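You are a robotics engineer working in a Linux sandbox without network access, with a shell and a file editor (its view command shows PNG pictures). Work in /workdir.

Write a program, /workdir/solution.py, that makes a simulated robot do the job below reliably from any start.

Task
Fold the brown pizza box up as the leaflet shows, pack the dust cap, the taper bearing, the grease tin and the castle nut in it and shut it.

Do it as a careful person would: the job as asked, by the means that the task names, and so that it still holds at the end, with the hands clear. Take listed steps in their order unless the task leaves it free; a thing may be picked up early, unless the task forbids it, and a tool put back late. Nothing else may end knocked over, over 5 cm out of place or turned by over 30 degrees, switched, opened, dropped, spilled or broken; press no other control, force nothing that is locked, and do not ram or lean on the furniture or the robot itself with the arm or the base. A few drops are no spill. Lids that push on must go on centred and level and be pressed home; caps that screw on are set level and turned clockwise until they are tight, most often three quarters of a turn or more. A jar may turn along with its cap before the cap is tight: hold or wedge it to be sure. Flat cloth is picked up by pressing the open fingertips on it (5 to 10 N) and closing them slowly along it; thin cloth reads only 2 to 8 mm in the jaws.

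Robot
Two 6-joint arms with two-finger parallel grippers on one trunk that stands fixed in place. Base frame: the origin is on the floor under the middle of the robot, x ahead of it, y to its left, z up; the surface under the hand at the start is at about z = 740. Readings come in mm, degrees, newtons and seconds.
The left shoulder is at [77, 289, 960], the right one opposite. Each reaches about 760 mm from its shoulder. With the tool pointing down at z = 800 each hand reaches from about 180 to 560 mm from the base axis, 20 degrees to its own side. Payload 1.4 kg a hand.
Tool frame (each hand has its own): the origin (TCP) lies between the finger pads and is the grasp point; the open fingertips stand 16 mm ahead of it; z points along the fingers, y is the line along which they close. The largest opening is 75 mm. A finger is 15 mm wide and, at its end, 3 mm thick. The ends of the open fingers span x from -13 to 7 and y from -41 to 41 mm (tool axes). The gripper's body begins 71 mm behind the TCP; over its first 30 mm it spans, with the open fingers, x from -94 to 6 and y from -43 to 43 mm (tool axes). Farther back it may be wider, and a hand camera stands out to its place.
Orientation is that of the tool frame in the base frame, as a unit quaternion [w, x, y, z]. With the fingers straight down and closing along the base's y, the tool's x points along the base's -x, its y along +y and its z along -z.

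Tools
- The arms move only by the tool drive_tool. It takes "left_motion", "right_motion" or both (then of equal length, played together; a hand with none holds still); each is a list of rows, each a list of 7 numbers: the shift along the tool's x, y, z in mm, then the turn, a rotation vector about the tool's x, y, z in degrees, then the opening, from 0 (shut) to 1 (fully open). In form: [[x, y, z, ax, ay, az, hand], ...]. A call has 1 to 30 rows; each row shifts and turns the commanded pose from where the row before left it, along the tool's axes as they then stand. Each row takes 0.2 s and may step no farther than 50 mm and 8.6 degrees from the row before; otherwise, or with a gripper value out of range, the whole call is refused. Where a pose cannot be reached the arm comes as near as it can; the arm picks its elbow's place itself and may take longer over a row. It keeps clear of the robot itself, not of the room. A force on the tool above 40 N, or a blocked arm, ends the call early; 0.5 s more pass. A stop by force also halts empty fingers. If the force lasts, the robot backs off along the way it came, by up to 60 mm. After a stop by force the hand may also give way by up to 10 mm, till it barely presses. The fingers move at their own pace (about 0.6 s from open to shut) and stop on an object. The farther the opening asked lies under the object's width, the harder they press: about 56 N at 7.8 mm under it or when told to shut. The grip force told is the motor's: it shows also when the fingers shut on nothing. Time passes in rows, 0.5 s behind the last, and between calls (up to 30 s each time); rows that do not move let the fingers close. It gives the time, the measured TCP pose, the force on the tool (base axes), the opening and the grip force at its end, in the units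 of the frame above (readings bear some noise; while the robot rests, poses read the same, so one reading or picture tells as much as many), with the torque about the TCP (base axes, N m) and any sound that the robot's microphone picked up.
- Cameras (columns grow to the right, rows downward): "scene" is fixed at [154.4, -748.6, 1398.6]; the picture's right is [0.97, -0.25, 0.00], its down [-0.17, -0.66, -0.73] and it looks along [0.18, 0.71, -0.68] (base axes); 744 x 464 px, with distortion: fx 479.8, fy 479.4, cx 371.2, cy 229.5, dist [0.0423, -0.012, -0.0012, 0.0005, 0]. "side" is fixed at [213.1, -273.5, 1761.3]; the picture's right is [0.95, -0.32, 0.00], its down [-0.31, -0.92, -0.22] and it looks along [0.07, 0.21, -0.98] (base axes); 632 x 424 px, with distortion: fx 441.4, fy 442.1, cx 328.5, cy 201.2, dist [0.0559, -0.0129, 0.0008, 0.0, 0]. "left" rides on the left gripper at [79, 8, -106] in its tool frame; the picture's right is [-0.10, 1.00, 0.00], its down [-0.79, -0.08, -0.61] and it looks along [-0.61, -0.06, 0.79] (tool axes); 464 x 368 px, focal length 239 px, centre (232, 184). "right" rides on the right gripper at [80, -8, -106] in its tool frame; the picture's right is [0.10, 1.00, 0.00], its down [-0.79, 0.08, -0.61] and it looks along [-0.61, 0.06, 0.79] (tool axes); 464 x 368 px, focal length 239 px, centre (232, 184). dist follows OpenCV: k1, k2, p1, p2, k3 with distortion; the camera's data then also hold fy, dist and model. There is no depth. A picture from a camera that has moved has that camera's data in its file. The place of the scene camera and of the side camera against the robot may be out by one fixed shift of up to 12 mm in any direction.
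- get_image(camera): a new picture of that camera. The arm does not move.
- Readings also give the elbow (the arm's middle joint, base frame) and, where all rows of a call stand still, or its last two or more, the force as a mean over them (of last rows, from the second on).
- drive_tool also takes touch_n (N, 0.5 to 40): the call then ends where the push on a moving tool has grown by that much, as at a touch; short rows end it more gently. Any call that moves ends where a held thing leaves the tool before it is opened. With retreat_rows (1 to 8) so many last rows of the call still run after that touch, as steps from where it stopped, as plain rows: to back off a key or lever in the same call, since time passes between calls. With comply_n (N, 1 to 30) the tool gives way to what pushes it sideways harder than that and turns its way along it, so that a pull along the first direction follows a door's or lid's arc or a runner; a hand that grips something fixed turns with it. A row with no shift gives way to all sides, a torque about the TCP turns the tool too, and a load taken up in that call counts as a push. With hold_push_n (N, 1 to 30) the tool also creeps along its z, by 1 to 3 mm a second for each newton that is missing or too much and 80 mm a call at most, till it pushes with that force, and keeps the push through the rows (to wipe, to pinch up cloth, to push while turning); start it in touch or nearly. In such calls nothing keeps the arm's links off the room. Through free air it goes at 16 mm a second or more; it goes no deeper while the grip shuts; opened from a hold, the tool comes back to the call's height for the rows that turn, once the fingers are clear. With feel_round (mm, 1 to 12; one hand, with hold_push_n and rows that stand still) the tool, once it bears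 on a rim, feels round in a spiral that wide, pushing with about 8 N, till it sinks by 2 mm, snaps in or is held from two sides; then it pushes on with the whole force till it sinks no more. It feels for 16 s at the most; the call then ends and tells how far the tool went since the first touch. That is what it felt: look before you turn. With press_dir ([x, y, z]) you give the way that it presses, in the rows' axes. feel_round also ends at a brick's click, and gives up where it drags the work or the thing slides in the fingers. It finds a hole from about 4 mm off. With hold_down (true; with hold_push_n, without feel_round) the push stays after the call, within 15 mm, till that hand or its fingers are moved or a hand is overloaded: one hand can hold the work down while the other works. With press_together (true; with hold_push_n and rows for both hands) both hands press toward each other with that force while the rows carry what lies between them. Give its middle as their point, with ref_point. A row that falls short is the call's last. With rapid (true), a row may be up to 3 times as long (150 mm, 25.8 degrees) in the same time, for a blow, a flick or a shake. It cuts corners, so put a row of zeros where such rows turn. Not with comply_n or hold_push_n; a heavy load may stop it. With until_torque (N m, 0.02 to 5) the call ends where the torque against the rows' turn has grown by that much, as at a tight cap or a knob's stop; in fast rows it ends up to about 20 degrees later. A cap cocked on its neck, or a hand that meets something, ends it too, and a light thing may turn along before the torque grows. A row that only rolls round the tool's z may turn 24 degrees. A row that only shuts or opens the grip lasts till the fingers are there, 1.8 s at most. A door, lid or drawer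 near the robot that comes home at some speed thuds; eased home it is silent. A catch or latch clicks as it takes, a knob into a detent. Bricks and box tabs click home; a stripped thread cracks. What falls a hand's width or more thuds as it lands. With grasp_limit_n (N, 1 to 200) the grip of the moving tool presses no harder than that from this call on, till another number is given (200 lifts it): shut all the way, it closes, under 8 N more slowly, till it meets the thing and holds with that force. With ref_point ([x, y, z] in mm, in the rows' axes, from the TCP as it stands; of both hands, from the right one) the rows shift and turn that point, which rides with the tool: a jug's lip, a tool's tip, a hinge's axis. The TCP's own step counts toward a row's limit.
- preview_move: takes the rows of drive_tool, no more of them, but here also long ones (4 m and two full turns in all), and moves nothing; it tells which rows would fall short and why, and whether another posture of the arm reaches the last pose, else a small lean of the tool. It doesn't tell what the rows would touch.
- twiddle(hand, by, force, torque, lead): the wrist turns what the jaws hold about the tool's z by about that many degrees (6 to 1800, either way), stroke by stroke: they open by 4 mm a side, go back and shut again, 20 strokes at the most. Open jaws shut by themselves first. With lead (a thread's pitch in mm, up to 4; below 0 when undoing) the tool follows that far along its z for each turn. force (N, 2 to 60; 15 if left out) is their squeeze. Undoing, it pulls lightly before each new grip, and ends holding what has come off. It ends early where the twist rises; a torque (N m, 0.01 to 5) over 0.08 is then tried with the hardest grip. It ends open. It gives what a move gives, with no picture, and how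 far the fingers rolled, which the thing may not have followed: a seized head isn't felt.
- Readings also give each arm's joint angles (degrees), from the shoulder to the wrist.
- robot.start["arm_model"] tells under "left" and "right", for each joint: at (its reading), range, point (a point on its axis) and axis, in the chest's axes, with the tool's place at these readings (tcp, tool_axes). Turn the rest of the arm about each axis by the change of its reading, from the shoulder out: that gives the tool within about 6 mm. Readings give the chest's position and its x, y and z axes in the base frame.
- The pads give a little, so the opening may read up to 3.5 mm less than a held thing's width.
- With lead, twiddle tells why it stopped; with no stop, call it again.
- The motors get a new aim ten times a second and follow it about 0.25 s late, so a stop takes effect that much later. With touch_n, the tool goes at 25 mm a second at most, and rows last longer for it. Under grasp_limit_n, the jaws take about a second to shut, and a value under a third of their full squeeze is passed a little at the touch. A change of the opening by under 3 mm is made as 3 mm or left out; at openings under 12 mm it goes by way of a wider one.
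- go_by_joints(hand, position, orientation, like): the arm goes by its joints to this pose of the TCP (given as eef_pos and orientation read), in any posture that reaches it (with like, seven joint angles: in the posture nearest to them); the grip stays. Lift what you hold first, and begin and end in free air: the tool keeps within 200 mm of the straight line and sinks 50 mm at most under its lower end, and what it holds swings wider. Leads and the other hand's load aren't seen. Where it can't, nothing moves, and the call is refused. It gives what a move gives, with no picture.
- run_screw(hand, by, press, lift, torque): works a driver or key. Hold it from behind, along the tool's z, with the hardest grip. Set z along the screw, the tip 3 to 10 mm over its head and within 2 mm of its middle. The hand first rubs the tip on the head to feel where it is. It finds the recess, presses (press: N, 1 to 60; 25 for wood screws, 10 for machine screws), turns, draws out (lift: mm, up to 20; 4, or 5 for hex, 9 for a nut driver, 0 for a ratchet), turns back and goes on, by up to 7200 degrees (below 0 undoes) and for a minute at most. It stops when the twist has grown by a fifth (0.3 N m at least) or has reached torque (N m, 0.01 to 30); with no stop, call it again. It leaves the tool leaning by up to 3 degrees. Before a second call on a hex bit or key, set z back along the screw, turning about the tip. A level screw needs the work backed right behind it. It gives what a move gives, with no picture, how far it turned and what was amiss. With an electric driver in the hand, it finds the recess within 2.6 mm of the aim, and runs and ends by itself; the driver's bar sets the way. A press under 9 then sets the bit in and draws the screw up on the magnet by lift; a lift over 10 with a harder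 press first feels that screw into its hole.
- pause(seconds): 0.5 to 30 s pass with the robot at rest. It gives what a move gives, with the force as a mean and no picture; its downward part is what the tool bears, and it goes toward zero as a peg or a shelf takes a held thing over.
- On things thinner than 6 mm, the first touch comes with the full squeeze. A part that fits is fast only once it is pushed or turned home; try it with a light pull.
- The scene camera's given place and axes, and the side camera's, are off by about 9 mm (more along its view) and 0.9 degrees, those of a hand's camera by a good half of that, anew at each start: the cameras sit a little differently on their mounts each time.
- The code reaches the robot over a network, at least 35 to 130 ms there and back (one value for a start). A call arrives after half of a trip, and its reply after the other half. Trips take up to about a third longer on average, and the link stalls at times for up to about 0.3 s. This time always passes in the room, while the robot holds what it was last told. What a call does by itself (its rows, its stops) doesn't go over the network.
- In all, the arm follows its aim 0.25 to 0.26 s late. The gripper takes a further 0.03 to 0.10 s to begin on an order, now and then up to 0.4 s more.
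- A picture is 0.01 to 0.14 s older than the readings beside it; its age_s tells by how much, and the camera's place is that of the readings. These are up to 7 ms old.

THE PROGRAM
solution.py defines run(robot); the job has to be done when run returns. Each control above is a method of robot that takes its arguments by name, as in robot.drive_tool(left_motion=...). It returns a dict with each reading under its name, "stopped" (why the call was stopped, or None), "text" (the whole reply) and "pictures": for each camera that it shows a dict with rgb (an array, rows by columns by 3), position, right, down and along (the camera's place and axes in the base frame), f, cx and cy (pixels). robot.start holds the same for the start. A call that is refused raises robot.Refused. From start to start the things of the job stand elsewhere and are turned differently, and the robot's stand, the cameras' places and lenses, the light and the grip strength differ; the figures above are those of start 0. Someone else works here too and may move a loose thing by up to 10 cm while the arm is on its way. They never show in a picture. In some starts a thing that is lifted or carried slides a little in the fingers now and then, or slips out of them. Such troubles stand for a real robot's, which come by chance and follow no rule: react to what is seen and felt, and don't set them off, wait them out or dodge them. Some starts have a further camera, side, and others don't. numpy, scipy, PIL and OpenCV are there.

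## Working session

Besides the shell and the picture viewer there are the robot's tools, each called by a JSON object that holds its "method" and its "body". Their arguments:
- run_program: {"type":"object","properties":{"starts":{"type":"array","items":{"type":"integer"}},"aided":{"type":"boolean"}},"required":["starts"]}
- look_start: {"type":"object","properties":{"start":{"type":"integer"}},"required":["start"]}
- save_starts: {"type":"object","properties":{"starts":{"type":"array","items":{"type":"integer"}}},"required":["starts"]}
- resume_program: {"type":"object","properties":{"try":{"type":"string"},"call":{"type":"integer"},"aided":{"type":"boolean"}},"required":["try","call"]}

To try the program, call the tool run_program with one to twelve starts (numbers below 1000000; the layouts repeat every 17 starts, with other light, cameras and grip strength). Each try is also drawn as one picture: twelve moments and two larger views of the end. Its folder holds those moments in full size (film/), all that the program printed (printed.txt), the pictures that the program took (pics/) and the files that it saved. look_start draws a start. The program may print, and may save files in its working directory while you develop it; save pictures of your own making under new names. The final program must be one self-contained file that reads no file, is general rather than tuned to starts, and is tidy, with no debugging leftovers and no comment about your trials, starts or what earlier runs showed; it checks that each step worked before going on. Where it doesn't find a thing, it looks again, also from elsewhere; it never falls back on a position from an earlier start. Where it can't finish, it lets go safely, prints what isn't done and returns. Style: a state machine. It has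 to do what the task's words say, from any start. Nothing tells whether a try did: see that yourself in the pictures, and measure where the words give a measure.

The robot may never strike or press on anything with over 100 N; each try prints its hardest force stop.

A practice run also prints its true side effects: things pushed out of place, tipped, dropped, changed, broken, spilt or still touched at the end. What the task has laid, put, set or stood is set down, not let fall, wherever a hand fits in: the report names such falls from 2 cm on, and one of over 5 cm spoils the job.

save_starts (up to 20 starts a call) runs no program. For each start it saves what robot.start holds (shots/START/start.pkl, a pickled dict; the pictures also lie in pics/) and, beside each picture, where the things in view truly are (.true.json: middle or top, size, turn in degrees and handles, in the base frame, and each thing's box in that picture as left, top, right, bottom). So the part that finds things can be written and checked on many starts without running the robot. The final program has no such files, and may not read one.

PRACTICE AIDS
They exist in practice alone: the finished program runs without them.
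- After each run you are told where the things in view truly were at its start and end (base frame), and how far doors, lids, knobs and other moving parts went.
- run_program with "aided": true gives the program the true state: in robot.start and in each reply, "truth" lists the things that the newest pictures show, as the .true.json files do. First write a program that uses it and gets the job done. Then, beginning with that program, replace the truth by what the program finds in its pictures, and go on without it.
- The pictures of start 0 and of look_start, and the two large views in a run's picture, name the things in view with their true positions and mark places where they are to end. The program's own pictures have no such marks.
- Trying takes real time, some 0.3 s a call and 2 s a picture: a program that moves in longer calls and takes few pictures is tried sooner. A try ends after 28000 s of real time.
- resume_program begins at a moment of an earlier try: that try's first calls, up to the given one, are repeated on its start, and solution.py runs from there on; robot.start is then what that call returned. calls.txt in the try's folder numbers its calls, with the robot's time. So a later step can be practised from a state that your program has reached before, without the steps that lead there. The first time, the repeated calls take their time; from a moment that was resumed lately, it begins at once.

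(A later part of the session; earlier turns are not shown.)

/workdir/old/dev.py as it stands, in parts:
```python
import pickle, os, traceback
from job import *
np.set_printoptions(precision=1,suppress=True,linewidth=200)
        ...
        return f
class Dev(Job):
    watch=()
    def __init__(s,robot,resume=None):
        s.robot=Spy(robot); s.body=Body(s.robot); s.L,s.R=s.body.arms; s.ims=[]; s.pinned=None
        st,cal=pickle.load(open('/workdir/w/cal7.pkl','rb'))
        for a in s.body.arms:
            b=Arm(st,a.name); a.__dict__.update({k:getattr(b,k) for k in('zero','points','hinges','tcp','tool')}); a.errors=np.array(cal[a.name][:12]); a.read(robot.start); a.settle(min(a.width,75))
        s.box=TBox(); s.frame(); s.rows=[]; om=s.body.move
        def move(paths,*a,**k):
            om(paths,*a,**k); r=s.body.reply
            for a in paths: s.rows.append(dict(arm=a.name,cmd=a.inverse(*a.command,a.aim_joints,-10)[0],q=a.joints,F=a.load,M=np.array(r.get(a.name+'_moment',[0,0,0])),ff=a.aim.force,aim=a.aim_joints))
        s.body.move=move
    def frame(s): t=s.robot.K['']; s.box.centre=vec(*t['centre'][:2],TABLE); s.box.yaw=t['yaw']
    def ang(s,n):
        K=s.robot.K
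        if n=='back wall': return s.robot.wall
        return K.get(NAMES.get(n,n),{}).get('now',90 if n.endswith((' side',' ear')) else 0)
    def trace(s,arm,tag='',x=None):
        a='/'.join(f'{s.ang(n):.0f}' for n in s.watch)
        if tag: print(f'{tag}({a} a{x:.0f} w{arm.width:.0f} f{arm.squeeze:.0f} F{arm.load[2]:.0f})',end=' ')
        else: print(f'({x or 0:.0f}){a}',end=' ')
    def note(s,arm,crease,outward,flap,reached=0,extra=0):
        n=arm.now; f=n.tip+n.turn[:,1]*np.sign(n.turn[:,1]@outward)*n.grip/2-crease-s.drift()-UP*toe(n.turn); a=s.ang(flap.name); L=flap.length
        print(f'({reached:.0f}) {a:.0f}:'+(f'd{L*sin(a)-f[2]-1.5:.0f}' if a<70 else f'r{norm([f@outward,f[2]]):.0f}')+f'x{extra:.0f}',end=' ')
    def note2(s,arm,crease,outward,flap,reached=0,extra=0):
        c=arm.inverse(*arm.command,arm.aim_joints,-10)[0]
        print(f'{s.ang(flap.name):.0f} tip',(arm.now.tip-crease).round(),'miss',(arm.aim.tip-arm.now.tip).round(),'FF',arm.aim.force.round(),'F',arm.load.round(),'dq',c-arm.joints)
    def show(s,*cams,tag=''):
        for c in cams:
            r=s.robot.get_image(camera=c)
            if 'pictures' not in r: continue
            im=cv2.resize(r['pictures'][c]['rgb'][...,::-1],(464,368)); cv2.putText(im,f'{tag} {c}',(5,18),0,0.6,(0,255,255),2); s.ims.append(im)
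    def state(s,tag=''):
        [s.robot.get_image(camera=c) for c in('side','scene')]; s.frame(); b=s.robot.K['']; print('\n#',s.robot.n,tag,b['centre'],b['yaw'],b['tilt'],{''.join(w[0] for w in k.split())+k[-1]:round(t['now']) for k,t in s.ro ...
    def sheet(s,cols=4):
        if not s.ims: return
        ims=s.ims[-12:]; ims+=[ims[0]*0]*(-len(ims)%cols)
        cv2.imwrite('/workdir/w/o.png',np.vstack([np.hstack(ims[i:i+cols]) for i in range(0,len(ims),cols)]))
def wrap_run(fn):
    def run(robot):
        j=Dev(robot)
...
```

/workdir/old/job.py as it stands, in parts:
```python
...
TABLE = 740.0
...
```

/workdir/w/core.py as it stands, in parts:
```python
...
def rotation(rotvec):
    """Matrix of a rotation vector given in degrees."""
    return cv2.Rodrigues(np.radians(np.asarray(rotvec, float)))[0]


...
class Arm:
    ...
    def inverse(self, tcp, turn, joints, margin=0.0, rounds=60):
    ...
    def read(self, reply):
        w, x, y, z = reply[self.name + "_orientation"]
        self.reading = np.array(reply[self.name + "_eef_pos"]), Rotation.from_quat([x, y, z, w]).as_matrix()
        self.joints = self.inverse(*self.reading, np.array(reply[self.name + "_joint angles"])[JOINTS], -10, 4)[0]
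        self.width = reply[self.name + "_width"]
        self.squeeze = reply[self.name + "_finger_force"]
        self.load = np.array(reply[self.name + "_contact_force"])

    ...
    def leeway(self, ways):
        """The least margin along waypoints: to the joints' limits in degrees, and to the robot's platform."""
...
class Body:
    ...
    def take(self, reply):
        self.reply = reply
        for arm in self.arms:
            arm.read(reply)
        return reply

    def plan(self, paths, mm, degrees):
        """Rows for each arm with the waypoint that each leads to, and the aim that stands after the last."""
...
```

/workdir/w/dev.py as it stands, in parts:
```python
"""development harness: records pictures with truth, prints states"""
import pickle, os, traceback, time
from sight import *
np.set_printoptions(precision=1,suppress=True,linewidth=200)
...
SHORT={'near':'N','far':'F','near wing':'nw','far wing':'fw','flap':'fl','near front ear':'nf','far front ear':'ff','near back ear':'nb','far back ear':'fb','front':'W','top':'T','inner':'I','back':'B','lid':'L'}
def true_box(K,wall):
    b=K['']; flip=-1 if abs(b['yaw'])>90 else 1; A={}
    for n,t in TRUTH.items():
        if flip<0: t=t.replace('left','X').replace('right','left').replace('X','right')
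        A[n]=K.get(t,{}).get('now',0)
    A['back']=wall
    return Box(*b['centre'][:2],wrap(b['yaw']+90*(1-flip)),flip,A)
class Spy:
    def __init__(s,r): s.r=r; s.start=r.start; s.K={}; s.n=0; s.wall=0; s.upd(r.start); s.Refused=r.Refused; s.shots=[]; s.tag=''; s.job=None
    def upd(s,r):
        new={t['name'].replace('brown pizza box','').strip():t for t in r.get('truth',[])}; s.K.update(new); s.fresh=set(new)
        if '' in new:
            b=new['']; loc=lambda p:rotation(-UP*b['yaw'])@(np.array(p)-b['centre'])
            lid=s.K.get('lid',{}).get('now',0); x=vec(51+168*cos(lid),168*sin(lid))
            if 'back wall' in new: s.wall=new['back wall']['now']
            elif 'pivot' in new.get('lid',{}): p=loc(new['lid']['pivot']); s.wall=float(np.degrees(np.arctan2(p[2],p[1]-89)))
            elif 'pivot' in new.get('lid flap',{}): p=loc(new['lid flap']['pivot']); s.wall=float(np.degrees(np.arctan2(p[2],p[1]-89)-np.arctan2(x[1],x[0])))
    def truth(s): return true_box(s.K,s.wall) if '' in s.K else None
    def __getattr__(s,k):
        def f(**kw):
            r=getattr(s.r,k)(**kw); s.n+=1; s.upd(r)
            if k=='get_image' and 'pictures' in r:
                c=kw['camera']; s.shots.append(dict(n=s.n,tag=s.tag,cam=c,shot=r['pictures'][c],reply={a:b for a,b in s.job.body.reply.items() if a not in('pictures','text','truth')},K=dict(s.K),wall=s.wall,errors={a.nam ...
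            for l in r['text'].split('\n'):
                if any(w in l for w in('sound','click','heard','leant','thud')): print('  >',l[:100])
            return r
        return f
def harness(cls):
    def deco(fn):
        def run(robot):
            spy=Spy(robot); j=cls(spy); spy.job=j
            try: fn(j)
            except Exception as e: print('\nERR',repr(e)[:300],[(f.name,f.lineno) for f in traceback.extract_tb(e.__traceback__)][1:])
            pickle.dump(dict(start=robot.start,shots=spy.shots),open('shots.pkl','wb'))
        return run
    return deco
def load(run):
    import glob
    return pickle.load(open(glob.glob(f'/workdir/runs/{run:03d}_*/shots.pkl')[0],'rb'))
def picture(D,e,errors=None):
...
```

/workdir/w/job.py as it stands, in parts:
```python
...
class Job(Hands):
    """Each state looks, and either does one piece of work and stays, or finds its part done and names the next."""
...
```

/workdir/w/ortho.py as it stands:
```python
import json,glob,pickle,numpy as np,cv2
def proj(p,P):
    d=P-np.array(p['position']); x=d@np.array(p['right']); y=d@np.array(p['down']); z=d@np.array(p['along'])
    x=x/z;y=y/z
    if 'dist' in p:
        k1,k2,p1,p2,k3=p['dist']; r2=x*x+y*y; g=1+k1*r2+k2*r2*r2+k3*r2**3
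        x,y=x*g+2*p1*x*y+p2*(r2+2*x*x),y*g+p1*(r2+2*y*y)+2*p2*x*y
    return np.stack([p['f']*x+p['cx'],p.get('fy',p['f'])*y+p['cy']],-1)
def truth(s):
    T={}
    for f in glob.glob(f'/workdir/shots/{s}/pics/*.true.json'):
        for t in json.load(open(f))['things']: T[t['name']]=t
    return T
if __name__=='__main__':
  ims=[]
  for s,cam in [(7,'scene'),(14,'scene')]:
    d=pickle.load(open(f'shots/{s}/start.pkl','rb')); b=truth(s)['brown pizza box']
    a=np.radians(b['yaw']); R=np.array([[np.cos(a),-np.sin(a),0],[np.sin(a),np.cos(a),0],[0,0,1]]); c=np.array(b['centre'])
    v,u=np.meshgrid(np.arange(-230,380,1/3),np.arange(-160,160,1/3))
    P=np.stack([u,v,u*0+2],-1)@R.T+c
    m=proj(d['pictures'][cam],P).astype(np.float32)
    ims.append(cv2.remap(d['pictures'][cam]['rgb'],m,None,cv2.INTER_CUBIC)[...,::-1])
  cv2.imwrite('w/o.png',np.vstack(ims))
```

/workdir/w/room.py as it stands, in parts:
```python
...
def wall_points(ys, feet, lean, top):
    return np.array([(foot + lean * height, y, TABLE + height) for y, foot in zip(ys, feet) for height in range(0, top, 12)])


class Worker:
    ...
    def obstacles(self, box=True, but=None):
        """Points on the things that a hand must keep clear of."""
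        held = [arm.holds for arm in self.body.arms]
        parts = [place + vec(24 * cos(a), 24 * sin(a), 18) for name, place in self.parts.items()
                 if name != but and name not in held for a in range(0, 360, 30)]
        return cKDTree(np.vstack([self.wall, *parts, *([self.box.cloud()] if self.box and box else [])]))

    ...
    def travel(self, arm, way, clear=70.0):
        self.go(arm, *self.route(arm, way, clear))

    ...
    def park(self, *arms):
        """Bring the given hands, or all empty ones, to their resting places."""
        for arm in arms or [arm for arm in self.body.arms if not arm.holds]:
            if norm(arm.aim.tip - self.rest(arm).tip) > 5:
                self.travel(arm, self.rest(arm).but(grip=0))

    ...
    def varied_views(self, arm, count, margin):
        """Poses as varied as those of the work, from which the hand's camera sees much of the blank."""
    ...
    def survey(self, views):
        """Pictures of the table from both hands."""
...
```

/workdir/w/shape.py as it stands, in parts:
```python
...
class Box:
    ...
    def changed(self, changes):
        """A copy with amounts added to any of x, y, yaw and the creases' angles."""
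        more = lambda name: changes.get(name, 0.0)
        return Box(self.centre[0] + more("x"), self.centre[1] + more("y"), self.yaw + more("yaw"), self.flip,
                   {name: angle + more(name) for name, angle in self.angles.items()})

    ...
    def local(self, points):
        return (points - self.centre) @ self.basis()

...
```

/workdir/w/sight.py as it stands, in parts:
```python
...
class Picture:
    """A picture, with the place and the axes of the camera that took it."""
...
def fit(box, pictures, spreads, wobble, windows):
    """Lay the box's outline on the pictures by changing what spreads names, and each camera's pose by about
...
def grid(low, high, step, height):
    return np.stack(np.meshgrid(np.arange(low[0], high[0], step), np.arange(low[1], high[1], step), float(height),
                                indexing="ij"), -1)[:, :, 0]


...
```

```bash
            return Way(crease + corner(a, back) + UP * toe(turn) - across * grip / 2, turn, grip,
                       NO_FORCE if back else force, 2.5 if a < 45 else 7)

        self.travel(arm, Way(self.at(100 * s, -40, 85), self.leaning(FRONTWARD, 39), OPEN))
        self.pin(self.rear, Way(self.at(-10 * s, 45, CARD), self.leaning(REARWARD, 39), 70), 24)
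        self.travel(arm, way(angle, 6).but(UP * 5))
        self.worked({name: settled(peak), f"{name} front ear": -20, f"{name} back ear": -20})
        self.go(arm, way(angle, 6).but(pace=2))
        self.braced(arm, [way(angle).but(force=way(angle).force * share - 3 * UP * (room < 10)) for share in (0.3, 0.6, 1, 1)])
        offset = (arm.now.tip - self.drift() - way(angle).tip) * (preload > 3)
        reached = angle if offset @ outward < -22 else self.follow(arm, way, angle, peak, offset)
        self.dwell()
        self.trace(arm, 'peak', reached)
        rest = max(SET_SHARE * (reached - SET_FROM), angle)
        if reached < 60:
            self.ease_back(arm, [way(reached, 10).but(UP * 10)] * 2)
        else:
            self.ease_back(arm, [way(a) for a in np.linspace(reached, rest - 10, 6)[1:]] + [way(rest - 10, 6).but(UP * 3)])
        self.go(arm, arm.aim.but(self.box.direction((0, -50, 50))))
        self.unpin()

    def follow(self, arm, way, start, peak, offset):
        """Drive the fingertips along way(angle) until they are measured at peak; gives the angle reached."""
        angles = np.arange(start - 10, peak + 20, 1.0)
        track = np.array([way(a).tip for a in angles])
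        arm.aim, reached = arm.aim.but(offset * LEVEL), start
        for _ in range(26):
            at = arm.now.tip - self.drift() - offset * np.interp(reached, (60, 130), (1, 0.7))
            nearest = np.linalg.norm(track - at, axis=1).argmin()
            stray = at - track[nearest]
            if norm(stray) > 16:
                break
            reached = angles[nearest]
            if reached > peak - 2.5:
                break
            step = min(peak - reached, np.interp(reached, (10, 60, 115, 135), (7, 15, 15, 5)))
            shift = arm.aim.tip - self.drift() - track[nearest] - limited(0.5 * stray, 3) * (reached > 60)
            self.braced(arm, [way(a).but(limited(shift, 25), pace=way(a).pace) for a in (reached + step / 2, reached + step)])
        return reached

    def heave(self, arm, hold, pivot, outward, peak, share):
        """Take a standing wall by its faces and tip the blank up about the crease of the pinned flap."""
        self.travel(arm, hold, clear=80)
        self.go(arm, *[hold.but(grip=0)] * 3, grasp_limit_n=25)
        self.expect(arm.width > 0.8, "the side is not in the jaws")
        hold, axis = arm.now.but(grip=0), np.cross(UP, self.box.direction(outward))

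        def way(a):
            tip = pivot + rotation(axis * a) @ (hold.tip - pivot)
            return Way(tip, rotation(axis * a * share) @ hold.turn, 0, 2 * sin(2 * a) * UP)

        while peak > 20 and not arm.reaches(way(peak)):
            peak -= 2
        self.go(arm, *[way(a) for a in np.linspace(0, peak, 13)[1:]])
        self.trace(arm, "heave", peak)
        rest = settled(peak) + 3
        self.go(arm, *[way(a) for a in np.linspace(peak, rest, 7)[1:]])
        self.unpin(45)
        self.go(arm, *[way(a) for a in np.linspace(rest, 0, 7)[1:]])
        free = way(0).but(grip=30)
        self.go(arm, free, free, free.but(UP * 45))

    def start_far_side(self):
        near = self.box.angles["near"]
        hold = Way(self.at(-85.5 - 24 * cos(near), -50, 26), self.leaning(FRONTWARD, 43, NEARWARD, 90 - near), 30)
        self.pin(self.rear, Way(self.at(104, 30, CARD), self.leaning(REARWARD, 39), 0), 22)
        self.worked({"far": 20})
        self.heave(self.front, hold, self.at(85.5, 0, 1.5), (1, 0, 0), 46, 0.75)

    # ---- ears, wings and flap
    def twist(self, arm, frame, holds, start, peak, squeeze=30, run_up=36, clear=70):
        """Take a flap by its faces, turn it from start to peak, and leave it at its rest.

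        frame(angle, phase) gives a point on the crease, the crease's direction and the flap's. Each of the holds to
        choose from is: a distance along the crease, one along the flap, the fingers' lean, and the camera's side."""
        obstacles = self.obstacles(box=False)

        def way(a, hold, phase="held", grip=0.0):
            (point, crease, along), (shift, radius, lean, facing) = frame(a, phase), hold
            turn = axes(-crease * cos(lean) - along * sin(lean), facing * (along * cos(lean) - crease * sin(lean)))
            return Way(point + shift * crease + radius * along, turn, grip)

        def back(way):
            return way.but(-run_up * way.turn[:, 2])

        def merit(choice):
            hold, lead = choice
            ways = [way(a, hold) for a in np.linspace(start + lead, peak, 6)]
            margin = min(arm.leeway([back(ways[0])] + ways), self.gap(arm, ways, obstacles), 12)
            return margin - holds.index(hold) / 3 - lead / 10, margin

        hold, lead = choice = max(((hold, lead) for hold in holds for lead in (0, 12, 24)), key=merit)
        if merit(choice)[1] < 1:
            self.expect(peak - start > 110, f"the {arm.name} hand cannot turn that flap")
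            half = start + 85
            self.twist(arm, frame, holds, start, half, squeeze, run_up, clear)
            return self.twist(arm, frame, holds, settled(half), peak, squeeze, run_up, clear)
        first = way(start + lead, hold, "free", 44).but(tip=way(start, hold, "free").tip)
        self.travel(arm, back(first), clear)
        self.go(arm, first, mm=12)
        self.go(arm, first.but(grip=12), *[way(start + lead, hold)] * 4, grasp_limit_n=squeeze)
        self.trace(arm, f"grip{choice}", merit(choice)[1])
        self.expect(0.8 < arm.width < 6, "the flap is not in the jaws")
        self.go(arm, *[way(a, hold) for a in np.linspace(start + lead, peak, 19)[1:]])
        self.dwell()
        self.trace(arm, "peak", 0)
        rest = settled(peak) + 2
        free = way(rest, hold, "bent", grip=20)
        self.go(arm, *[way(a, hold, "bent") for a in np.linspace(peak, rest, 9)[1:]], free, free, back(free))

    def turn_ears(self, end, names, peak):
        """Turn the named ears at one end (-1 is the front) while the other hand holds the other end down."""
        arm = self.front if end < 0 else self.rear
        holds = [(30, 34 + 4 * facing, lean, facing) for lean in (0, 12, -12, 24, -24) for facing in (1, -1)]
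        self.pin(self.body.other(arm), Way(self.at(0, -125 * end, CARD), self.leaning((0, -end, 0), 30), 70), 18)
        for name in names:
            side, start = name.split()[0], self.box.angles[name]

            def frame(a, phase, s=SIDES[side], wall=self.box.angles[side]):
                tilt, u = (wall, 84) if phase == "free" else (90, 83)
                up, inward = vec(s * cos(tilt), 0, sin(tilt)), vec(-s * sin(tilt), 0, cos(tilt))
                return (self.at(s * u, 86 * end, 1.5), self.box.direction(up),
                        self.box.direction(vec(0, end, 0) * cos(a) + inward * sin(a)))

            self.worked({name: start})
            self.twist(arm, frame, holds, start, peak)
            self.worked({name: settled(peak), side: 90})
        self.unpin()

    def turn_wing(self, side, peak):
        """With the box held."""
        s, name, back, lid = SIDES[side], f"{side} wing", self.box.angles["back"], self.box.angles["lid"]
        start = self.box.angles[name]

        def frame(a, phase):
            up, inward = vec(0, *slope(back + lid)), vec(0, *slope(back + lid + 90))
            return (self.at(79.5 * s, *hinge_of_lid(back)), self.box.direction(up),
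                    self.box.direction(vec(s, 0, 0) * cos(a) + inward * sin(a)))

        self.worked({name: start, "back": back, "lid": lid})
        self.twist(self.rear, frame, [(129, 31, 16, -1), (130, 32, 8, -1), (127, 30, 26, -1), (126, 30, 32, 1)], start, peak,
                   45, 44, 22 + WALL * sin(back) + 212 * sin(back + lid))
        self.worked({name: settled(peak)})

    def turn_flap(self, peak):
        """With the box held. The lid is lowered meanwhile, so that the hand can turn far enough."""
        back, lid, start = (self.box.angles[name] for name in ("back", "lid", "flap"))
        low = min(back, 22 - lid)

        def frame(a, phase):
            lean = low if phase == "bent" else np.interp(a, (start + 10, peak), (back, low))
            return (self.at(0, *hinge_of_lid(lean) + 168 * slope(lean + lid)), self.box.direction(NEARWARD),
                    self.box.direction((0, *slope(lean + lid + a))))

        self.worked({"flap": start, "back": back, "lid": lid})
        self.twist(self.rear, frame, [(-10, 20, lean, -1) for lean in (70, 60, 80, 50)], start, peak, 45, 48,
                   22 + WALL * sin(back) + 212 * sin(back + lid))
        self.worked({"flap": settled(peak), "back": low})

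    # ---- the front
    def start_front(self):
        self.pin(self.front, Way(self.at(0, -124, CARD), self.leaning(FRONTWARD, 39), 0), 18)
        self.worked({"front": 16, "top": 0, "inner": 0})
        self.heave(self.rear, Way(self.at(-83, 30, 29), self.leaning(REARWARD, 35), 36), self.at(0, -89, 1.5), FRONTWARD, 42, 1.0)

    def roll_over(self):
        """Plough the front flaps up, then curl them over the ears between two fingertips and pinch them home."""
        arm, angles = self.front, self.box.angles
        wall, curl = angles["front"], angles["top"] + angles["inner"]
        heading = lambda a: vec(-cos(a), sin(a))

        def way(wall, curl, force=(0, 0)):
            face = wall + curl
            corner = vec(-89, 1.5) + WALL * heading(wall) + 7 * heading(wall + min(0.85 * curl, 100))
            inner = (corner + np.interp(face, (190, 235), (29, 39)) * heading(face)
                     + np.interp(face, (60, 170), (4, 1.5)) * heading(face - 90))
            span = inner - (vec(-89, 1.5) + 38 * heading(wall) + 1.5 * heading(wall - 90))
            tilt = np.clip(np.degrees(np.arctan2(span[1], span[0])), 0, np.interp(face, (30, 90), (45, 50)))
            across = slope(tilt)
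            if face < 50:
                inner = corner + 49 * heading(face) + 20 * slope(tilt - 90) - 5 * across
            grip = span @ across if face > 150 else np.interp(face, (60, 120), (0, 45))
            return Way(self.at(-8, *(inner - across * grip / 2)), self.held((0, *slope(tilt - 90)), NEARWARD), grip,
                       self.box.direction((0, *force)), 6)

        self.pin(self.rear, Way(self.at(0, 35, CARD), self.leaning(REARWARD, 39), 30), 22)
        behind = heading(wall + curl - 90) * 14 if wall + curl > 50 else (-32, 0)
        self.travel(arm, way(wall - 3, curl).but(self.box.direction((0, *behind))))
        self.worked({"front": 90, "top": 90, "inner": 90})
        stages = [[(12, 0), (25, 3, (1, 1)), (40, 10, (1, 1))], [(55, 22, (2, 1)), (70, 40, (3, 0))], [(85, 66, (3, -1))],
                  [(90, 90, (3, -2))], [(90, 115, (3, -2))], [(90, 135, (2, -2))], [(90, 155, (2, -1))]]
        for stage in stages:
            steps = [way(step[0], max(curl, step[1]), *step[2:]) for step in stage if step[0] > min(wall - 6, 89)]
            if steps:
                self.braced(arm, steps)
                self.trace(arm, f"{(arm.now.tip - arm.aim.tip).round()}", 0)
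        level = arm.now.tip * UP
        self.go(arm, *[way(90, a, (1, 2)).but(tip=way(90, a).tip * LEVEL + level, grip=0)
                       for a in (160, 170, 180, 180, 180, 180)], grasp_limit_n=40)
        self.trace(arm, "pinch", 0)
        self.rock()
        self.unpin()
        self.park(self.rear)

    def rock(self):
        """With the front wall pinched, tilt the jaws so that the inner one drags the tabs down into their slots."""
        def way(tilt, grip=0.0, push=8.0):
            down, across = slope(-90 - tilt), slope(-tilt)
            tip = vec(-90.5, 52) + 36 * down + (5 + 18 * sin(tilt)) * across
            return Way(self.at(-8, *tip), self.held((0, *down), NEARWARD), grip, -push * UP)

        self.go(self.front, *[way(tilt) for tilt in (0, 6, 12, 18, 24, 24, 24)], degrees=3)
        self.trace(self.front, "rock", 0)
        free = way(24, 44, 0)
        self.go(self.front, free, free, free.but(UP * 50), way(0, 44, 0).but(self.box.direction((0, -25, 60))))

    def seat(self):
        """Press on the wall top until its tabs click into the floor."""
        way = Way(self.at(0, -80, 56), self.held(-UP, FRONTWARD), 60)
        self.travel(self.front, way.but(UP * 4))
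        self.go(self.front, *[way.but(force=-push * UP) for push in (5, 10, 15, 20, 24, 28, 28, 28)])
        self.trace(self.front, "seat", 0)
        self.go(self.front, way, way.but(UP * 25))

    # ---- the back wall and the lid
    def box_grip(self, box):
        return Way(box.point(vec(-8, -85.7, 22)), axes(-UP, box.direction(NEARWARD)), 0)

    def take_box(self):
        """Take the folded front wall by its faces, and keep hold of it."""
        arm, way = self.front, self.box_grip(self.box)
        if not arm.holds:
            self.travel(arm, way.but(grip=36), clear=80)
            self.go(arm, *[way] * 3, grasp_limit_n=40)
            self.expect(5 < arm.width < 14, "the front wall is not in the jaws")
            arm.holds = "box"

    def release_box(self):
        arm = self.front
        if arm.holds:
            free, arm.holds = arm.aim.but(grip=36, force=NO_FORCE), None
            self.go(arm, free, free, free.but(UP * 60))

    def slew(self, goal, tilt=0.0):
        """Carry the held box until it lies like goal, and tip it about its front edge."""
        self.box = Box(*goal.centre[:2], goal.yaw, goal.flip, self.box.angles)
        self.worked()
        flat, pivot = self.box_grip(goal), self.at(0, -90.5)
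        turn = rotation(np.cross(self.box.direction(REARWARD), UP) * tilt)
        self.go(self.front, Way(pivot + turn @ (flat.tip - pivot), turn @ flat.turn, 0, -2 * UP), mm=12, degrees=4)

    def lid_way(self, angle, length, back=0.0, lever=110):
        """Shut fingers under the lid's end, or against its outside, when back wall and lid are bent by angle in all."""
        edge = hinge_of_lid(min(angle, 90)) + length * slope(angle)
        under = edge - vec(14, 22.6)
        behind = edge - np.interp(angle, (70, 110), (24, length - lever)) * slope(angle) - 4 * slope(angle + 90)
        tip = under + np.interp(angle, (45, 65), (0, 1)) * (behind - under)
        return Way(self.at(0, *tip + vec(back, 0)), self.held((0, -1, -1), NEARWARD), 0, pace=16)

    def raise_lid(self, peak):
        """Tip the held box so that the lid leaves the table, get under it, and carry it up past the upright."""
        arm = self.rear
        self.slew(self.box, tilt=12)
        self.travel(arm, self.lid_way(8, 212, 38))
        self.go(arm, self.lid_way(8, 212))
        self.worked({"back": 39, "lid": 13, "flap": 0})
        self.slew(self.box)
        self.go(arm, *[self.lid_way(a, 212) for a in np.linspace(8, peak, 16)[1:]])
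        self.dwell()
        self.trace(arm, "lid", 0)
        self.go(arm, *[self.lid_way(a, 212) for a in np.linspace(peak, 62, 8)[1:]], self.lid_way(62, 212, 30))

    # ---- the parts
    def part_grip(self, place, heading, lean):
        """The fingertips on the floor about a part, leaning towards the camera's side, which lies at this heading."""
        side = vec(*slope(heading), 0)
        turn = axes(-UP - side * tan(lean), side)
        floor = CARD if (np.abs(self.box.local(place)[:2]) < 84).all() else 0.0
        return Way(place + UP * (floor + toe(turn)) - 6 * tan(lean) * side, turn, OPEN)

    def best_grip(self, name, place, arms, leans, opening=OPEN):
        """The arm, heading and lean that leave most room about a part at this place, and how much that is."""
        obstacles = self.obstacles(but=name)
        cloud = obstacles.data[obstacles.data[:, 2] > TABLE + 8]
        obstacles, choices = cKDTree(cloud), []
        for arm in arms:
            to_shoulder = np.degrees(np.arctan2(*(arm.points[0] - place)[1::-1]))
            for lean in leans:
                for turned in range(-105, 106, 15) if lean == 0 else (-30, -15, 0, 15, 30):
                    way = self.part_grip(place, to_shoulder + turned, lean).but(grip=opening)
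                    ways = [way, way.but(UP * 30), way.but(UP * 70)]
                    room = min(arm.leeway(ways), self.gap(arm, ways, obstacles) + 4, 14)
                    choices.append((room - lean / 8 - abs(turned) / 60, room, arm, to_shoulder + turned, lean))
        return max(choices, key=lambda choice: choice[0])[1:]

    def locate(self, name):
        """Look at a part from close by; if it is not there, all over the table."""
        for views in (SURVEY, SECOND_SURVEY, SURVEY, ()):
            place = self.parts[name]
            arm = self.body.arms[bool(place[1] < 0)]
            inward = (arm.points[0] - place) * LEVEL
            self.park(self.body.other(arm))
            eye = place + unit(inward) * max(70.0, norm(inward) - 410) + UP * 280
            if self.sight_part(name, [self.view(arm, eye, place, inward)], 170):
                if norm(self.parts[name] - place) < 30:
                    return
            else:
                self.sight_part(name, self.survey(views), 1400)
        raise Trouble(f"the {name} is not to be seen")

    def pick(self, name, arms, leans, deeper):
        """Take a part and lift it a little. Gives the arm and its lean."""
        room, arm, heading, lean = self.best_grip(name, self.parts[name], arms, leans)
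        self.expect(room > 0, f"there is no room to take the {name}")
        way = self.part_grip(self.parts[name], heading, lean).but(-UP * deeper)
        self.park(self.body.other(arm))
        self.travel(arm, way)
        self.go(arm, *[way.but(grip=0)] * 4, grasp_limit_n=35)
        self.trace(arm, f"pick{lean}", arm.now.tip[2] - TABLE)
        self.expect(20 < arm.width < 62, f"the {name} is not in the jaws")
        arm.holds, self.source = name, way
        self.go(arm, way.but(UP * 14, grip=0), mm=4)
        self.expect(20 < arm.width < 62, f"the {name} has slipped out")
        return arm, lean

    def put(self, arm, way, clear):
        """Set the held part down."""
        name = arm.holds
        self.travel(arm, way.but(UP * 0.5, grip=0), clear)
        self.trace(arm, "put", arm.now.tip[2] - TABLE)
        self.expect(20 < arm.width < 62, f"the {name} has slipped out")
        free, arm.holds = way.but(grip=min(OPEN, arm.width + 10)), None
        self.go(arm, free, free, free, free.but(UP * 70))

    def carry(self, name, places, leans, clear, deeper):
        """Bring a part to the first of these places at which there is room for the hand."""
        self.locate(name)
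        arms = sorted(self.body.arms, key=lambda arm: norm(arm.points[0] - self.parts[name]))[:1]
        arm, lean = self.pick(name, arms, leans, deeper)
        for place in places:
            room, _, heading, _ = self.best_grip(name, place, [arm], [lean])
            if room > 2:
                self.trace(arm, f"to{self.box.local(place)[:2].round()}h{heading:.0f}", room)
                self.put(arm, self.part_grip(place, heading, lean), clear)
                self.parts[name] = place
                return
        raise Trouble(f"there is no room to set the {name} down")

    # ---- shutting
    def close_lid(self):
        """One hand brings the lid over; the other tucks the flap in while the first backs the box."""
        front, rear = self.front, self.rear
        back, lid, flap = (self.box.angles[name] for name in ("back", "lid", "flap"))

        def tuck(gape, bent, push=0.0, slack=0.0, down=0.0):
            """One fingertip on the lid, which gapes by this angle, and one on the flap."""
            along, drop = slope(180 - gape), slope(180 + bent - gape)
            crease = hinge_of_lid(90) + 168 * along
            upper = crease - 20 * along + 1.5 * slope(90 - gape)
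            lower = crease + 23 * drop + 1.5 * slope(90 + bent - gape)
            across, grip = unit(upper - lower), norm(upper - lower) + slack
            return Way(self.at(-8, *(upper - across * grip / 2)), self.held((0, across[1], -across[0]), NEARWARD), grip,
                       self.box.direction((0, push, -down)), 5)

        def press(gape, lean, down):
            upper = vec(89, 54) + 148 * slope(180 - gape)
            return Way(self.at(-8, *(upper - slope(lean) * 15)), self.held((0, *slope(lean - 90)), NEARWARD), 30, -down * UP, 5)

        def stop(end, gap, push=0.0):
            return Way(self.at(-8 * (end < 0), end * (92.5 + gap), 28), self.held((0, -end, -1), NEARWARD), 0,
                       self.box.direction((0, -end * push, 0)))

        self.travel(front, stop(-1, 12))
        self.go(front, stop(-1, 0), mm=5)
        edge = WALL * slope(back) + 168 * slope(back + lid)
        first = np.degrees(np.arctan2(edge[1], edge[0])) - 3
        self.travel(rear, self.lid_way(first, 168, 38), clear=edge[1] + 70)
        self.worked({"back": 90, "lid": 90, "flap": 90})
        self.go(rear, *[self.lid_way(a, 168, lever=90) for a in np.linspace(first, 125, 13)],
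                *[self.lid_way(a, 168, lever=90).but(pace=6) for a in (135, 145, 152, 158)])
        self.trace(rear, f"lid{(rear.now.tip - rear.aim.tip).round()}", 0)
        self.go(front, stop(-1, 30), stop(-1, 35).but(UP * 95), tuck(22, flap, slack=8).but(UP * 14), tuck(22, flap))
        self.go(rear, rear.aim.but(self.box.direction((0, 20, 20))), stop(1, 22).but(UP * 60), stop(1, 22), stop(1, 0).but(pace=5))
        self.trace(front, "backed", 0)
        bents = np.linspace(flap, 110, 7)[1:]
        pushes = np.interp(bents, (flap, 110), (1, 7))
        self.body.move({front: [tuck(22, b, p) for b, p in zip(bents, pushes)], rear: [stop(1, 0, p) for p in pushes]})
        self.trace(front, "tuck", 0)
        self.go(front, *[tuck(g, 108, 7, down=d) for g, d in ((18, 0), (15, 1), (12, 2), (9, 3), (7, 3))])
        self.trace(front, "in", 0)
        self.body.move({front: [press(7, lean, 3) for lean in (40, 30, 20, 12)], rear: [stop(1, 0, 2)]})
        self.go(front, *[press(g, 12, d) for g, d in ((4, 4), (2, 6), (0, 8), (0, 12), (0, 12))])
        self.dwell()
        self.trace(front, "down", 0)
        self.go(front, press(0, 12, 0), press(0, 12, 0).but(UP * 60))
        self.go(rear, stop(1, 25), stop(1, 25).but(UP * 70))

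    def press_lid(self):
        way = Way(self.at(0, -58, 53), self.held(-UP, FRONTWARD), 50)
        self.travel(self.front, way.but(UP * 22), clear=90)
        self.worked({"back": 90, "lid": 90})
        self.go(self.front, *[way.but(force=-push * UP) for push in (2, 5, 5)], mm=4)
        self.dwell()
        self.trace(self.front, "pressed", self.front.now.tip[2] - TABLE)
        self.go(self.front, way.but(UP * 10), way.but(UP * 50, pace=20), mm=4)

    def let_go(self):
        """Set down what is held, open the jaws and draw both hands back and up."""
        for arm in self.body.arms:
            if arm.holds in PARTS and arm.width > 20:
                self.put(arm, self.source, 40)
        paths = {}
        for arm in self.body.arms:
            arm.holds, free = None, arm.now.but(grip=min(OPEN, arm.width + 18))
            arm.settle(free.grip)
            away = [free.but(UP * up - back * free.turn[:, 2]) for back, up in ((0, 0), (0, 2), (25, 6), (40, 25), (45, 55))]
            paths[arm] = [free] + [way for way in away if free.tip[2] < TABLE + 200 and arm.reaches(way)]
        self.body.move(paths, mm=12)
        if self.box:
            self.worked()


# ------------------------------------------------------------ state machine

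EARS = {-1: ("far front ear", "near front ear"), 1: ("far back ear", "near back ear")}
SLOTS = [(33, -31), (-33, -31), (33, 35), (-33, 35)]


class Job(Hands):
    """Each state looks, and either does one piece of work and stays, or finds its part done and names the next."""

    STATES = {"finding": "find the things", "clearing": "clear a place for folding", "placing": "bring the blank within reach",
              "sides": "fold the sides up", "ears": "fold the ears in", "front_wall": "roll the front wall over",
              "back_wall": "fold the back wall up", "wings": "fold the wings in", "flap": "fold the flap in",
              "packing": "pack the parts", "shutting": "shut the lid"}

    def __init__(self, robot):
        super().__init__(robot)
        self.tries, self.packed = Counter(), set()

    def run(self, state="finding"):
        while state != "done":
            try:
                state = getattr(self, state)()
            except (Trouble, self.robot.Refused) as trouble:
                print(f"{state}: {trouble}")
                self.tries["trouble", state] += 1
                self.recover()
                if self.tries["trouble", state] > 8 or isinstance(trouble, Hopeless):
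                    todo = list(self.STATES.values())[list(self.STATES).index(state):]
                    print("Not done: " + ", ".join(todo) + ".")
                    break
        self.recover(self.park)

    def recover(self, how=None):
        for _ in range(3):
            try:
                return (how or self.let_go)()
            except (Trouble, self.robot.Refused) as trouble:
                print(f"drawing back: {trouble}")
                how = self.let_go

    def attempt(self, what, most):
        """Counts a try at something, and gives the number of earlier ones."""
        self.tries[what] += 1
        if self.tries[what] > most:
            raise Hopeless(f"{most} tries at the {what} have failed")
        return self.tries[what] - 1

    def home(self, least_x=376.0, yaw=0.0):
        """The pose in which the box is worked on."""
        flip = self.box.flip
        return Box(np.clip(self.edge + 75, least_x, 410), -59 * flip, yaw * flip, flip)

    def astray(self, goal, mm=14, degrees=5):
        return norm(self.box.centre - goal.centre) > mm or abs(self.box.yaw - goal.yaw) > degrees

    def square_up(self):
        """Look, and bring the box back to its working pose if it has strayed."""
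        self.look()
        while self.astray(self.home()):
            self.attempt("box's place", 12)
            self.drag(self.home())
            self.look()

    def finding(self):
        self.attempt("search", 4)
        self.box, self.parts = self.find_blank(), {}
        self.calibrate(10, 35)
        self.find_parts()
        self.worked()
        return "clearing"

    def clearing(self):
        home = self.home()
        moves = dict(zip(("x", "y"), home.centre - self.box.centre), yaw=home.yaw - self.box.yaw)
        swept = [self.box.changed({name: share * move for name, move in moves.items()}).cloud() for share in np.linspace(0, 1, 9)]
        needed = cKDTree(np.vstack([*swept, [home.point(p) for p in grid((-150, -290), (151, 401), 15, 0).reshape(-1, 3)]]))
        for name, place in self.parts.items():
            arm = self.body.arms[bool(place[1] < 0)]
            if needed.query(place)[0] < 45 or norm((place - arm.points[0])[:2]) > 470:
                others = cKDTree([other for other in self.parts.values() if other is not place])
                spots = grid((260, 300), (500, 600), 15, TABLE).reshape(-1, 3) * vec(1, arm.side, 1)
                spots = spots[(needed.query(spots)[0] > 60) & (others.query(spots)[0] > 95) & (self.not_table.query(spots)[0] > 60)]
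                spots = sorted(spots, key=lambda spot: norm(spot[:2] - (360, 390 * arm.side)))
                self.carry(name, spots[:12], (0, 15, 28, 40), 35, 1.5 * min(3, self.attempt(name, 6)))
                return "clearing"
        return "placing"

    def placing(self):
        self.square_up()
        self.calibrate(10, 15)
        return "sides"

    def sides(self):
        self.square_up()
        for name in SIDES:
            angle = self.box.angles[name]
            if angle > 90.5 - 1.5 * self.tries[f"{name} side"]:
                continue
            if angle > 4:
                self.bend(name, 160 + 3 * min(2, self.attempt(f"{name} side", 6)))
            else:
                self.attempt(f"{name} crease", 6)
                self.prise() if name == "near" else self.start_far_side()
            return "sides"
        return "ears"

    def ears(self):
        self.square_up()
        for end, names in EARS.items():
            names = [name for name in names if self.box.angles[name] < 72]
            if names:
                self.attempt("ears", 8)
                self.turn_ears(end, names, 153)
                return "ears"
        return "front_wall"

    def front_wall(self):
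        if self.body.clicks >= 2:
            return "back_wall"
        self.square_up()
        self.attempt("front wall", 6)
        if self.box.angles["front"] < 8:
            self.start_front()
        else:
            self.roll_over()
            self.seat()
        return "front_wall"

    def back_wall(self):
        self.look()
        if self.box.angles["back"] + self.box.angles["lid"] > 30:
            return "wings"
        self.attempt("back wall", 4)
        self.take_box()
        self.slew(self.home())
        self.raise_lid(125)
        self.slew(self.home(397, 23))
        return "back_wall"

    def hold_at(self, goal):
        """Look at the box, held in this pose."""
        if not self.front.holds or self.astray(goal):
            if not self.front.holds:
                self.look()
            self.take_box()
            self.slew(goal)
        self.look()

    def wings(self):
        self.hold_at(self.home(397, 23))
        for side in ("far", "near"):
            name = f"{side} wing"
            if self.box.angles[name] < 88 - 2 * self.tries[name]:
                self.turn_wing(side, 161 + 3 * min(2, self.attempt(name, 5)))
                return "wings"
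        return "flap"

    def flap(self):
        self.hold_at(self.home(390, -3))
        if self.box.angles["flap"] < 45:
            self.attempt("flap", 4)
            self.turn_flap(112)
            return "flap"
        self.release_box()
        return "packing"

    def packing(self):
        self.look()
        for name in PARTS:
            if name not in self.packed:
                end = np.sign(self.box.local(self.parts[name])[1])
                slots = [self.at(*slot) for slot in sorted(SLOTS, key=lambda slot: -slot[1] * end)]
                slots = [slot for slot in slots if all(norm(slot - self.parts[other]) > 52 for other in self.packed)]
                self.carry(name, slots, (0,), 70, 1.5 * min(3, self.attempt(f"packing of the {name}", 6)))
                self.packed.add(name)
                return "packing"
        self.worked()
        return "shutting"

    def shutting(self):
        self.look()
        shut = self.box.angles["back"] + self.box.angles["lid"]
        if shut > 176 and self.tries["last press"]:
            return "done"
        if shut > 168:
            self.attempt("last press", 3)
            self.press_lid()
        else:
            self.attempt("lid", 5)
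            self.close_lid()
        return "shutting"


def run(robot):
    Job(robot).run()
E
python3 - <<'E'
s=open('/workdir/w/core.py').read()
s=s.replace("import re\n","import re\nfrom collections import Counter\n").replace("from scipy.spatial import cKDTree","from scipy import ndimage\nfrom scipy.spatial import cKDTree")
s=s.replace('''    """A step has not gone as planned."""
''','''    """A step has not gone as planned."""


class Hopeless(Trouble):
    """A step has failed too often to be tried again."""
''')
open('/workdir/w/core.py','w').write(s)
E
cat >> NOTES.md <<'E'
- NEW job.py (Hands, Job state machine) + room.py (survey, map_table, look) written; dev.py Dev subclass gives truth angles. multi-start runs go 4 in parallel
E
```

```text
(no output)
```

```bash
cd /workdir; python3 - <<'E'
s=open('w/dev.py').read()
s=s.replace("from sight import *","from job import *")
a=s.index('def harness'); b=s.index('def load')
s=s[:a]+'''class Dev(Job):
    """true angles if s.cheat; checkpoints at each state"""
    cheat=True; until=None; verbose=()
    def trace(s,arm,tag='',x=0):
        if s.state in s.verbose or 'all' in s.verbose: print(f'{tag}({x:.0f} w{arm.width:.0f} F{arm.load[2]:.0f})',end=' ')
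    def measure(s,pictures):
        T=s.robot.truth(); e=dict(n=s.robot.n,count=len(pictures),prior=(*s.box.centre[:2],s.box.yaw,s.box.flip,dict(s.box.angles)),doubts=set(s.doubts),state=s.state,K=dict(s.robot.K),wall=s.robot.wall); s.robot.looks.append(e)
        if s.cheat:
            s.box.angles.update(T.angles); box,_,_,share,count=fit(s.box,pictures,dict(x=20,y=20,yaw=5),(1,.25),(20,12,6,3,2))
        else: box=Job.measure(s,pictures)
        e['result']=(*box.centre[:2],box.yaw,box.flip,dict(box.angles))
        if T:
            g=s.gauge(box,T); names=[n for n in T.angles if n in s.doubts or abs(T.angles[n]-s.last.get(n,0))>3 or abs(T.angles[n]-box.angles[n])>3]; s.last=T.angles
            print(f'[{s.robot.n}',*box.centre[:2].round().astype(int),round(box.yaw),'e%.0f,%.0f,%.1f'%g,*[f'{SHORT[n]}{T.angles[n]:.0f}'+('' if s.cheat else f'/{box.angles[n]:.0f}') for n in names],end='] ')
        else: print(f'[{s.robot.n}',*box.centre[:2].round().astype(int),round(box.yaw),*[f'{SHORT[n]}{box.angles[n]:.0f}' for n in s.doubts],end='] ')
        return box
    def gauge(s,box,T):
        if s.ref is None: return 0,0,0
        B,R=s.ref; return (*(B.local(box.centre)-R.local(T.centre))[:2],box.yaw-B.yaw-T.yaw+R.yaw)
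    def calibrate(s,*a):
        s.robot.tag='cal'; Job.calibrate(s,*a); s.robot.tag=''; T=s.robot.truth(); print(f'cal{len(s.calibration.views)}',end=' ')
        if T: s.ref=s.box.changed({}),T
    def find_parts(s):
        s.robot.tag='survey'; Job.find_parts(s); s.robot.tag=''; print('edge',round(s.edge),'foot',round(s.wall[:,0].min()),*[s.perr(n) for n in PARTS],end=' ')
    def perr(s,n):
        if s.ref is None or n not in s.robot.K: return ''
        B,R=s.ref; return n.split()[1][:3]+'%.0f,%.0f'%tuple((B.local(s.parts[n])-R.local(np.array(s.robot.K[n]['centre'])))[:2])
    def locate(s,n):
        s.robot.tag='part'; Job.locate(s,n); s.robot.tag=''; print(s.perr(n),end=' ')
    def wrapped(s,name):
        def f():
            if name!=s.state: print(f'\\n#{s.robot.n} {name} t{s.body.reply["time"]:.0f}',end=' ',flush=True)
            s.state=name
            if name==s.until: return 'done'
            r=s.robot; s.robot=s.body.robot=None; keep={k:v for k,v in s.__dict__.items() if k not in s.STATES}
            r.points[r.n]=pickle.dumps((keep,name,r.K,r.wall,{k:v for k,v in r.start.items() if k!='truth'} if not r.points else None)); s.robot=s.body.robot=r
            return getattr(type(s),name)(s)
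        return f
def play(robot,resume=None,cls=None,state=None,**opts):
    """resume=(run,call)"""
    spy=Spy(robot); cls=cls or Dev; first='finding'
    if resume:
        D=load(resume[0]); j=cls.__new__(cls); keep,first,spy.K,spy.wall,_=pickle.loads(D['points'][resume[1]]); j.__dict__.update(keep); spy.n=resume[1]; spy.start=D['start']; j.robot=j.body.robot=spy
        for k in('cheat','until','verbose'): j.__dict__.pop(k,None)
    else: j=cls(spy); j.ref=None; j.last={}
    j.__dict__.update(opts); j.state=None; spy.job=j; t=time.process_time()
    for name in j.STATES: setattr(j,name,j.wrapped(name))
    try: j.run(state or first)
    except Exception as e: print('\\nERR',repr(e)[:300],[(f.name,f.lineno) for f in traceback.extract_tb(e.__traceback__)][1:])
    print(f'\\nend #{spy.n} t{j.body.reply["time"]:.0f} cpu{time.process_time()-t:.0f}')
    for e in spy.shots: e['shot']=dict(e['shot'])
    pickle.dump(dict(start=spy.start,shots=spy.shots,looks=spy.looks,points=spy.points),open('shots.pkl','wb'))
'''+s[b:]
s=s.replace("s.shots=[]; s.tag=''","s.shots=[]; s.looks=[]; s.points={}; s.tag=''")
s=s.replace("""def load(run):
    import glob
    return pickle.load(open(glob.glob(f'/workdir/runs/{run:03d}_*/shots.pkl')[0],'rb'))""","""def load(run):
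    import glob
    return pickle.load(open(glob.glob(f'/workdir/runs/{run:03d}_*/shots.pkl' if isinstance(run,int) else f'/workdir/runs/{run}/shots.pkl')[0],'rb'))""")
s=s.replace("if any(w in l for w in('sound','click','heard','leant','thud')): print('  >',l[:100])","if any(w in l for w in('sound','click','heard','leant','thud')): print('>'+l[:60],end=' ')")
s=s.replace(",{k:v for k,v in r.start.items() if k!='truth'} if not r.points else None))","))").replace("spy.K,spy.wall,_=","spy.K,spy.wall=")
open('w/dev.py','w').write(s)
E
cat > w/dry.py <<'E'
"""kinematic dry run of the job: python3 w/dry.py START [START...]"""
import sys,pickle,os,inspect; sys.path.insert(0,'/workdir/w')
from dev import *
from ortho import truth
EDGE={3:325,1:285,11:270,12:265,13:255,14:250,4:245,2:150,8:150,9:150,10:150,16:160}
class Fake:
    Refused=RuntimeError
    def __init__(s,S):
        s.start=pickle.load(open(f'/workdir/shots/{S}/start.pkl','rb')); s.K={t['name'].replace('brown pizza box','').strip():t for t in truth(S).values()}; s.arms={h:Arm(s.start,h) for h in('left','right')}; s.t=0; s.n=0; s.pics=0
    def reply(s):
        r=dict(text='',stopped=None,truth=[],time=s.t)
        for h,a in s.arms.items():
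            x,y,z,w=Rotation.from_matrix(a.command[1]).as_quat(); q=np.zeros(7); q[JOINTS]=a.aim_joints
            r.update({h+'_eef_pos':a.command[0],h+'_orientation':[w,x,y,z],h+'_joint angles':q,h+'_width':a.width,h+'_finger_force':0,h+'_contact_force':[0,0,0]})
        return r
    def drive_tool(s,**k):
        for h,a in s.arms.items():
            for r in k.get(h+'_motion',[]):
                p,T=a.command; a.command=p+T@r[:3],T@rotation(r[3:6]); a.width=75*r[6]; a.aim_joints=a.inverse(*a.command,a.aim_joints)[0]
        s.t+=.6+.2*max(len(k.get(h+'_motion',[])) for h in s.arms); s.n+=1
        return s.reply()
    def pause(s,**k): s.t+=4; return s.reply()
class Dry(Job):
    def trace(s,*a): pass
    def expect(s,ok,why):
        if not any(w in why for w in('jaws','slipped','landed')): Job.expect(ok,why)
    def picture(s,c): s.robot.pics+=1; return Picture(s.robot.start['pictures']['left'])
    def measure(s,p): return s.box
    def find_blank(s): s.park(); return true_box(s.robot.K,0)
    def calibrate(s,c,m):
        for a in s.body.arms:
            V=s.varied_views(a,c,m); len(V)<c and print('views',len(V)); [s.travel(a,w) for w in V]; s.park(a)
    def find_parts(s):
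        s.survey(SURVEY); s.parts={n:vec(*s.robot.K[n]['centre'][:2],TABLE) for n in PARTS}; s.edge=EDGE.get(S,200); ys=np.arange(-220,220,12)
        s.wall=wall_points(ys,ys*0+s.edge+400,.33,270); g=grid((90,-720),(900,720),12,TABLE); s.not_table=cKDTree(g[(g[...,0]<s.edge)|(np.abs(g[...,1])>650)])
    def sight_part(s,*a): return True
    def seat(s): Job.seat(s); s.body.clicks=2
    def let_go(s): raise SystemExit
    def put(s,a,w,c): a.width=50; Job.put(s,a,w,c)
def one():
    f=Fake(S); j=Dry(f); plan=j.body.plan; low={}
    def checked(paths,*a):
        who=[x.function for x in inspect.stack(0) if x.function not in('checked','move','go','travel','braced','ease_back','follow','twist')][0]
        ob=j.obstacles(box=False,but=None)
        for arm,p in paths.items():
            g=j.gap(arm,p,cKDTree(j.wall)) if len(paths)==1 else 99; l=arm.leeway(p)
            if g<2: low[who+' gap']=min(low.get(who+' gap',99),round(g))
            if l<1.5: low[who+' lee']=min(low.get(who+' lee',99),round(l))
        return plan(paths,*a)
    j.body.plan=checked; take=j.body.take
    def exact(r):
        take(r)
        return r
    mv=j.body.move
    def move(paths,*a,**k):
        mv(paths,*a,**k)
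        for arm in paths: arm.joints=arm.aim_joints
    j.body.move=move; j.body.take=lambda r:j.body.__setattr__('reply',r) or [setattr(a,'width',50 if a.holds in PARTS else r[a.name+'_width']) for a in j.body.arms] and r
    t=time.time()
    try: j.run()
    except SystemExit: print([f.name for f in traceback.extract_tb(sys.exc_info()[1].__context__.__traceback__)][1:-1])
    print(S,'t',round(f.t),'calls',f.n,'pics',f.pics,'cpu',round(time.time()-t),low,[k for k in j.tries if k in PARTS],flush=True)
for S in map(int,sys.argv[1:]): one()
E
python3 w/dry.py 7
```

```text
clearing: the left hand finds no free way to [527. 389. 868.]
['clearing', 'carry', 'locate', 'view', 'travel', 'route', 'expect']
7 t 117 calls 49 pics 12 cpu 4 {} ['dust cap', 'taper bearing', 'grease tin']
```

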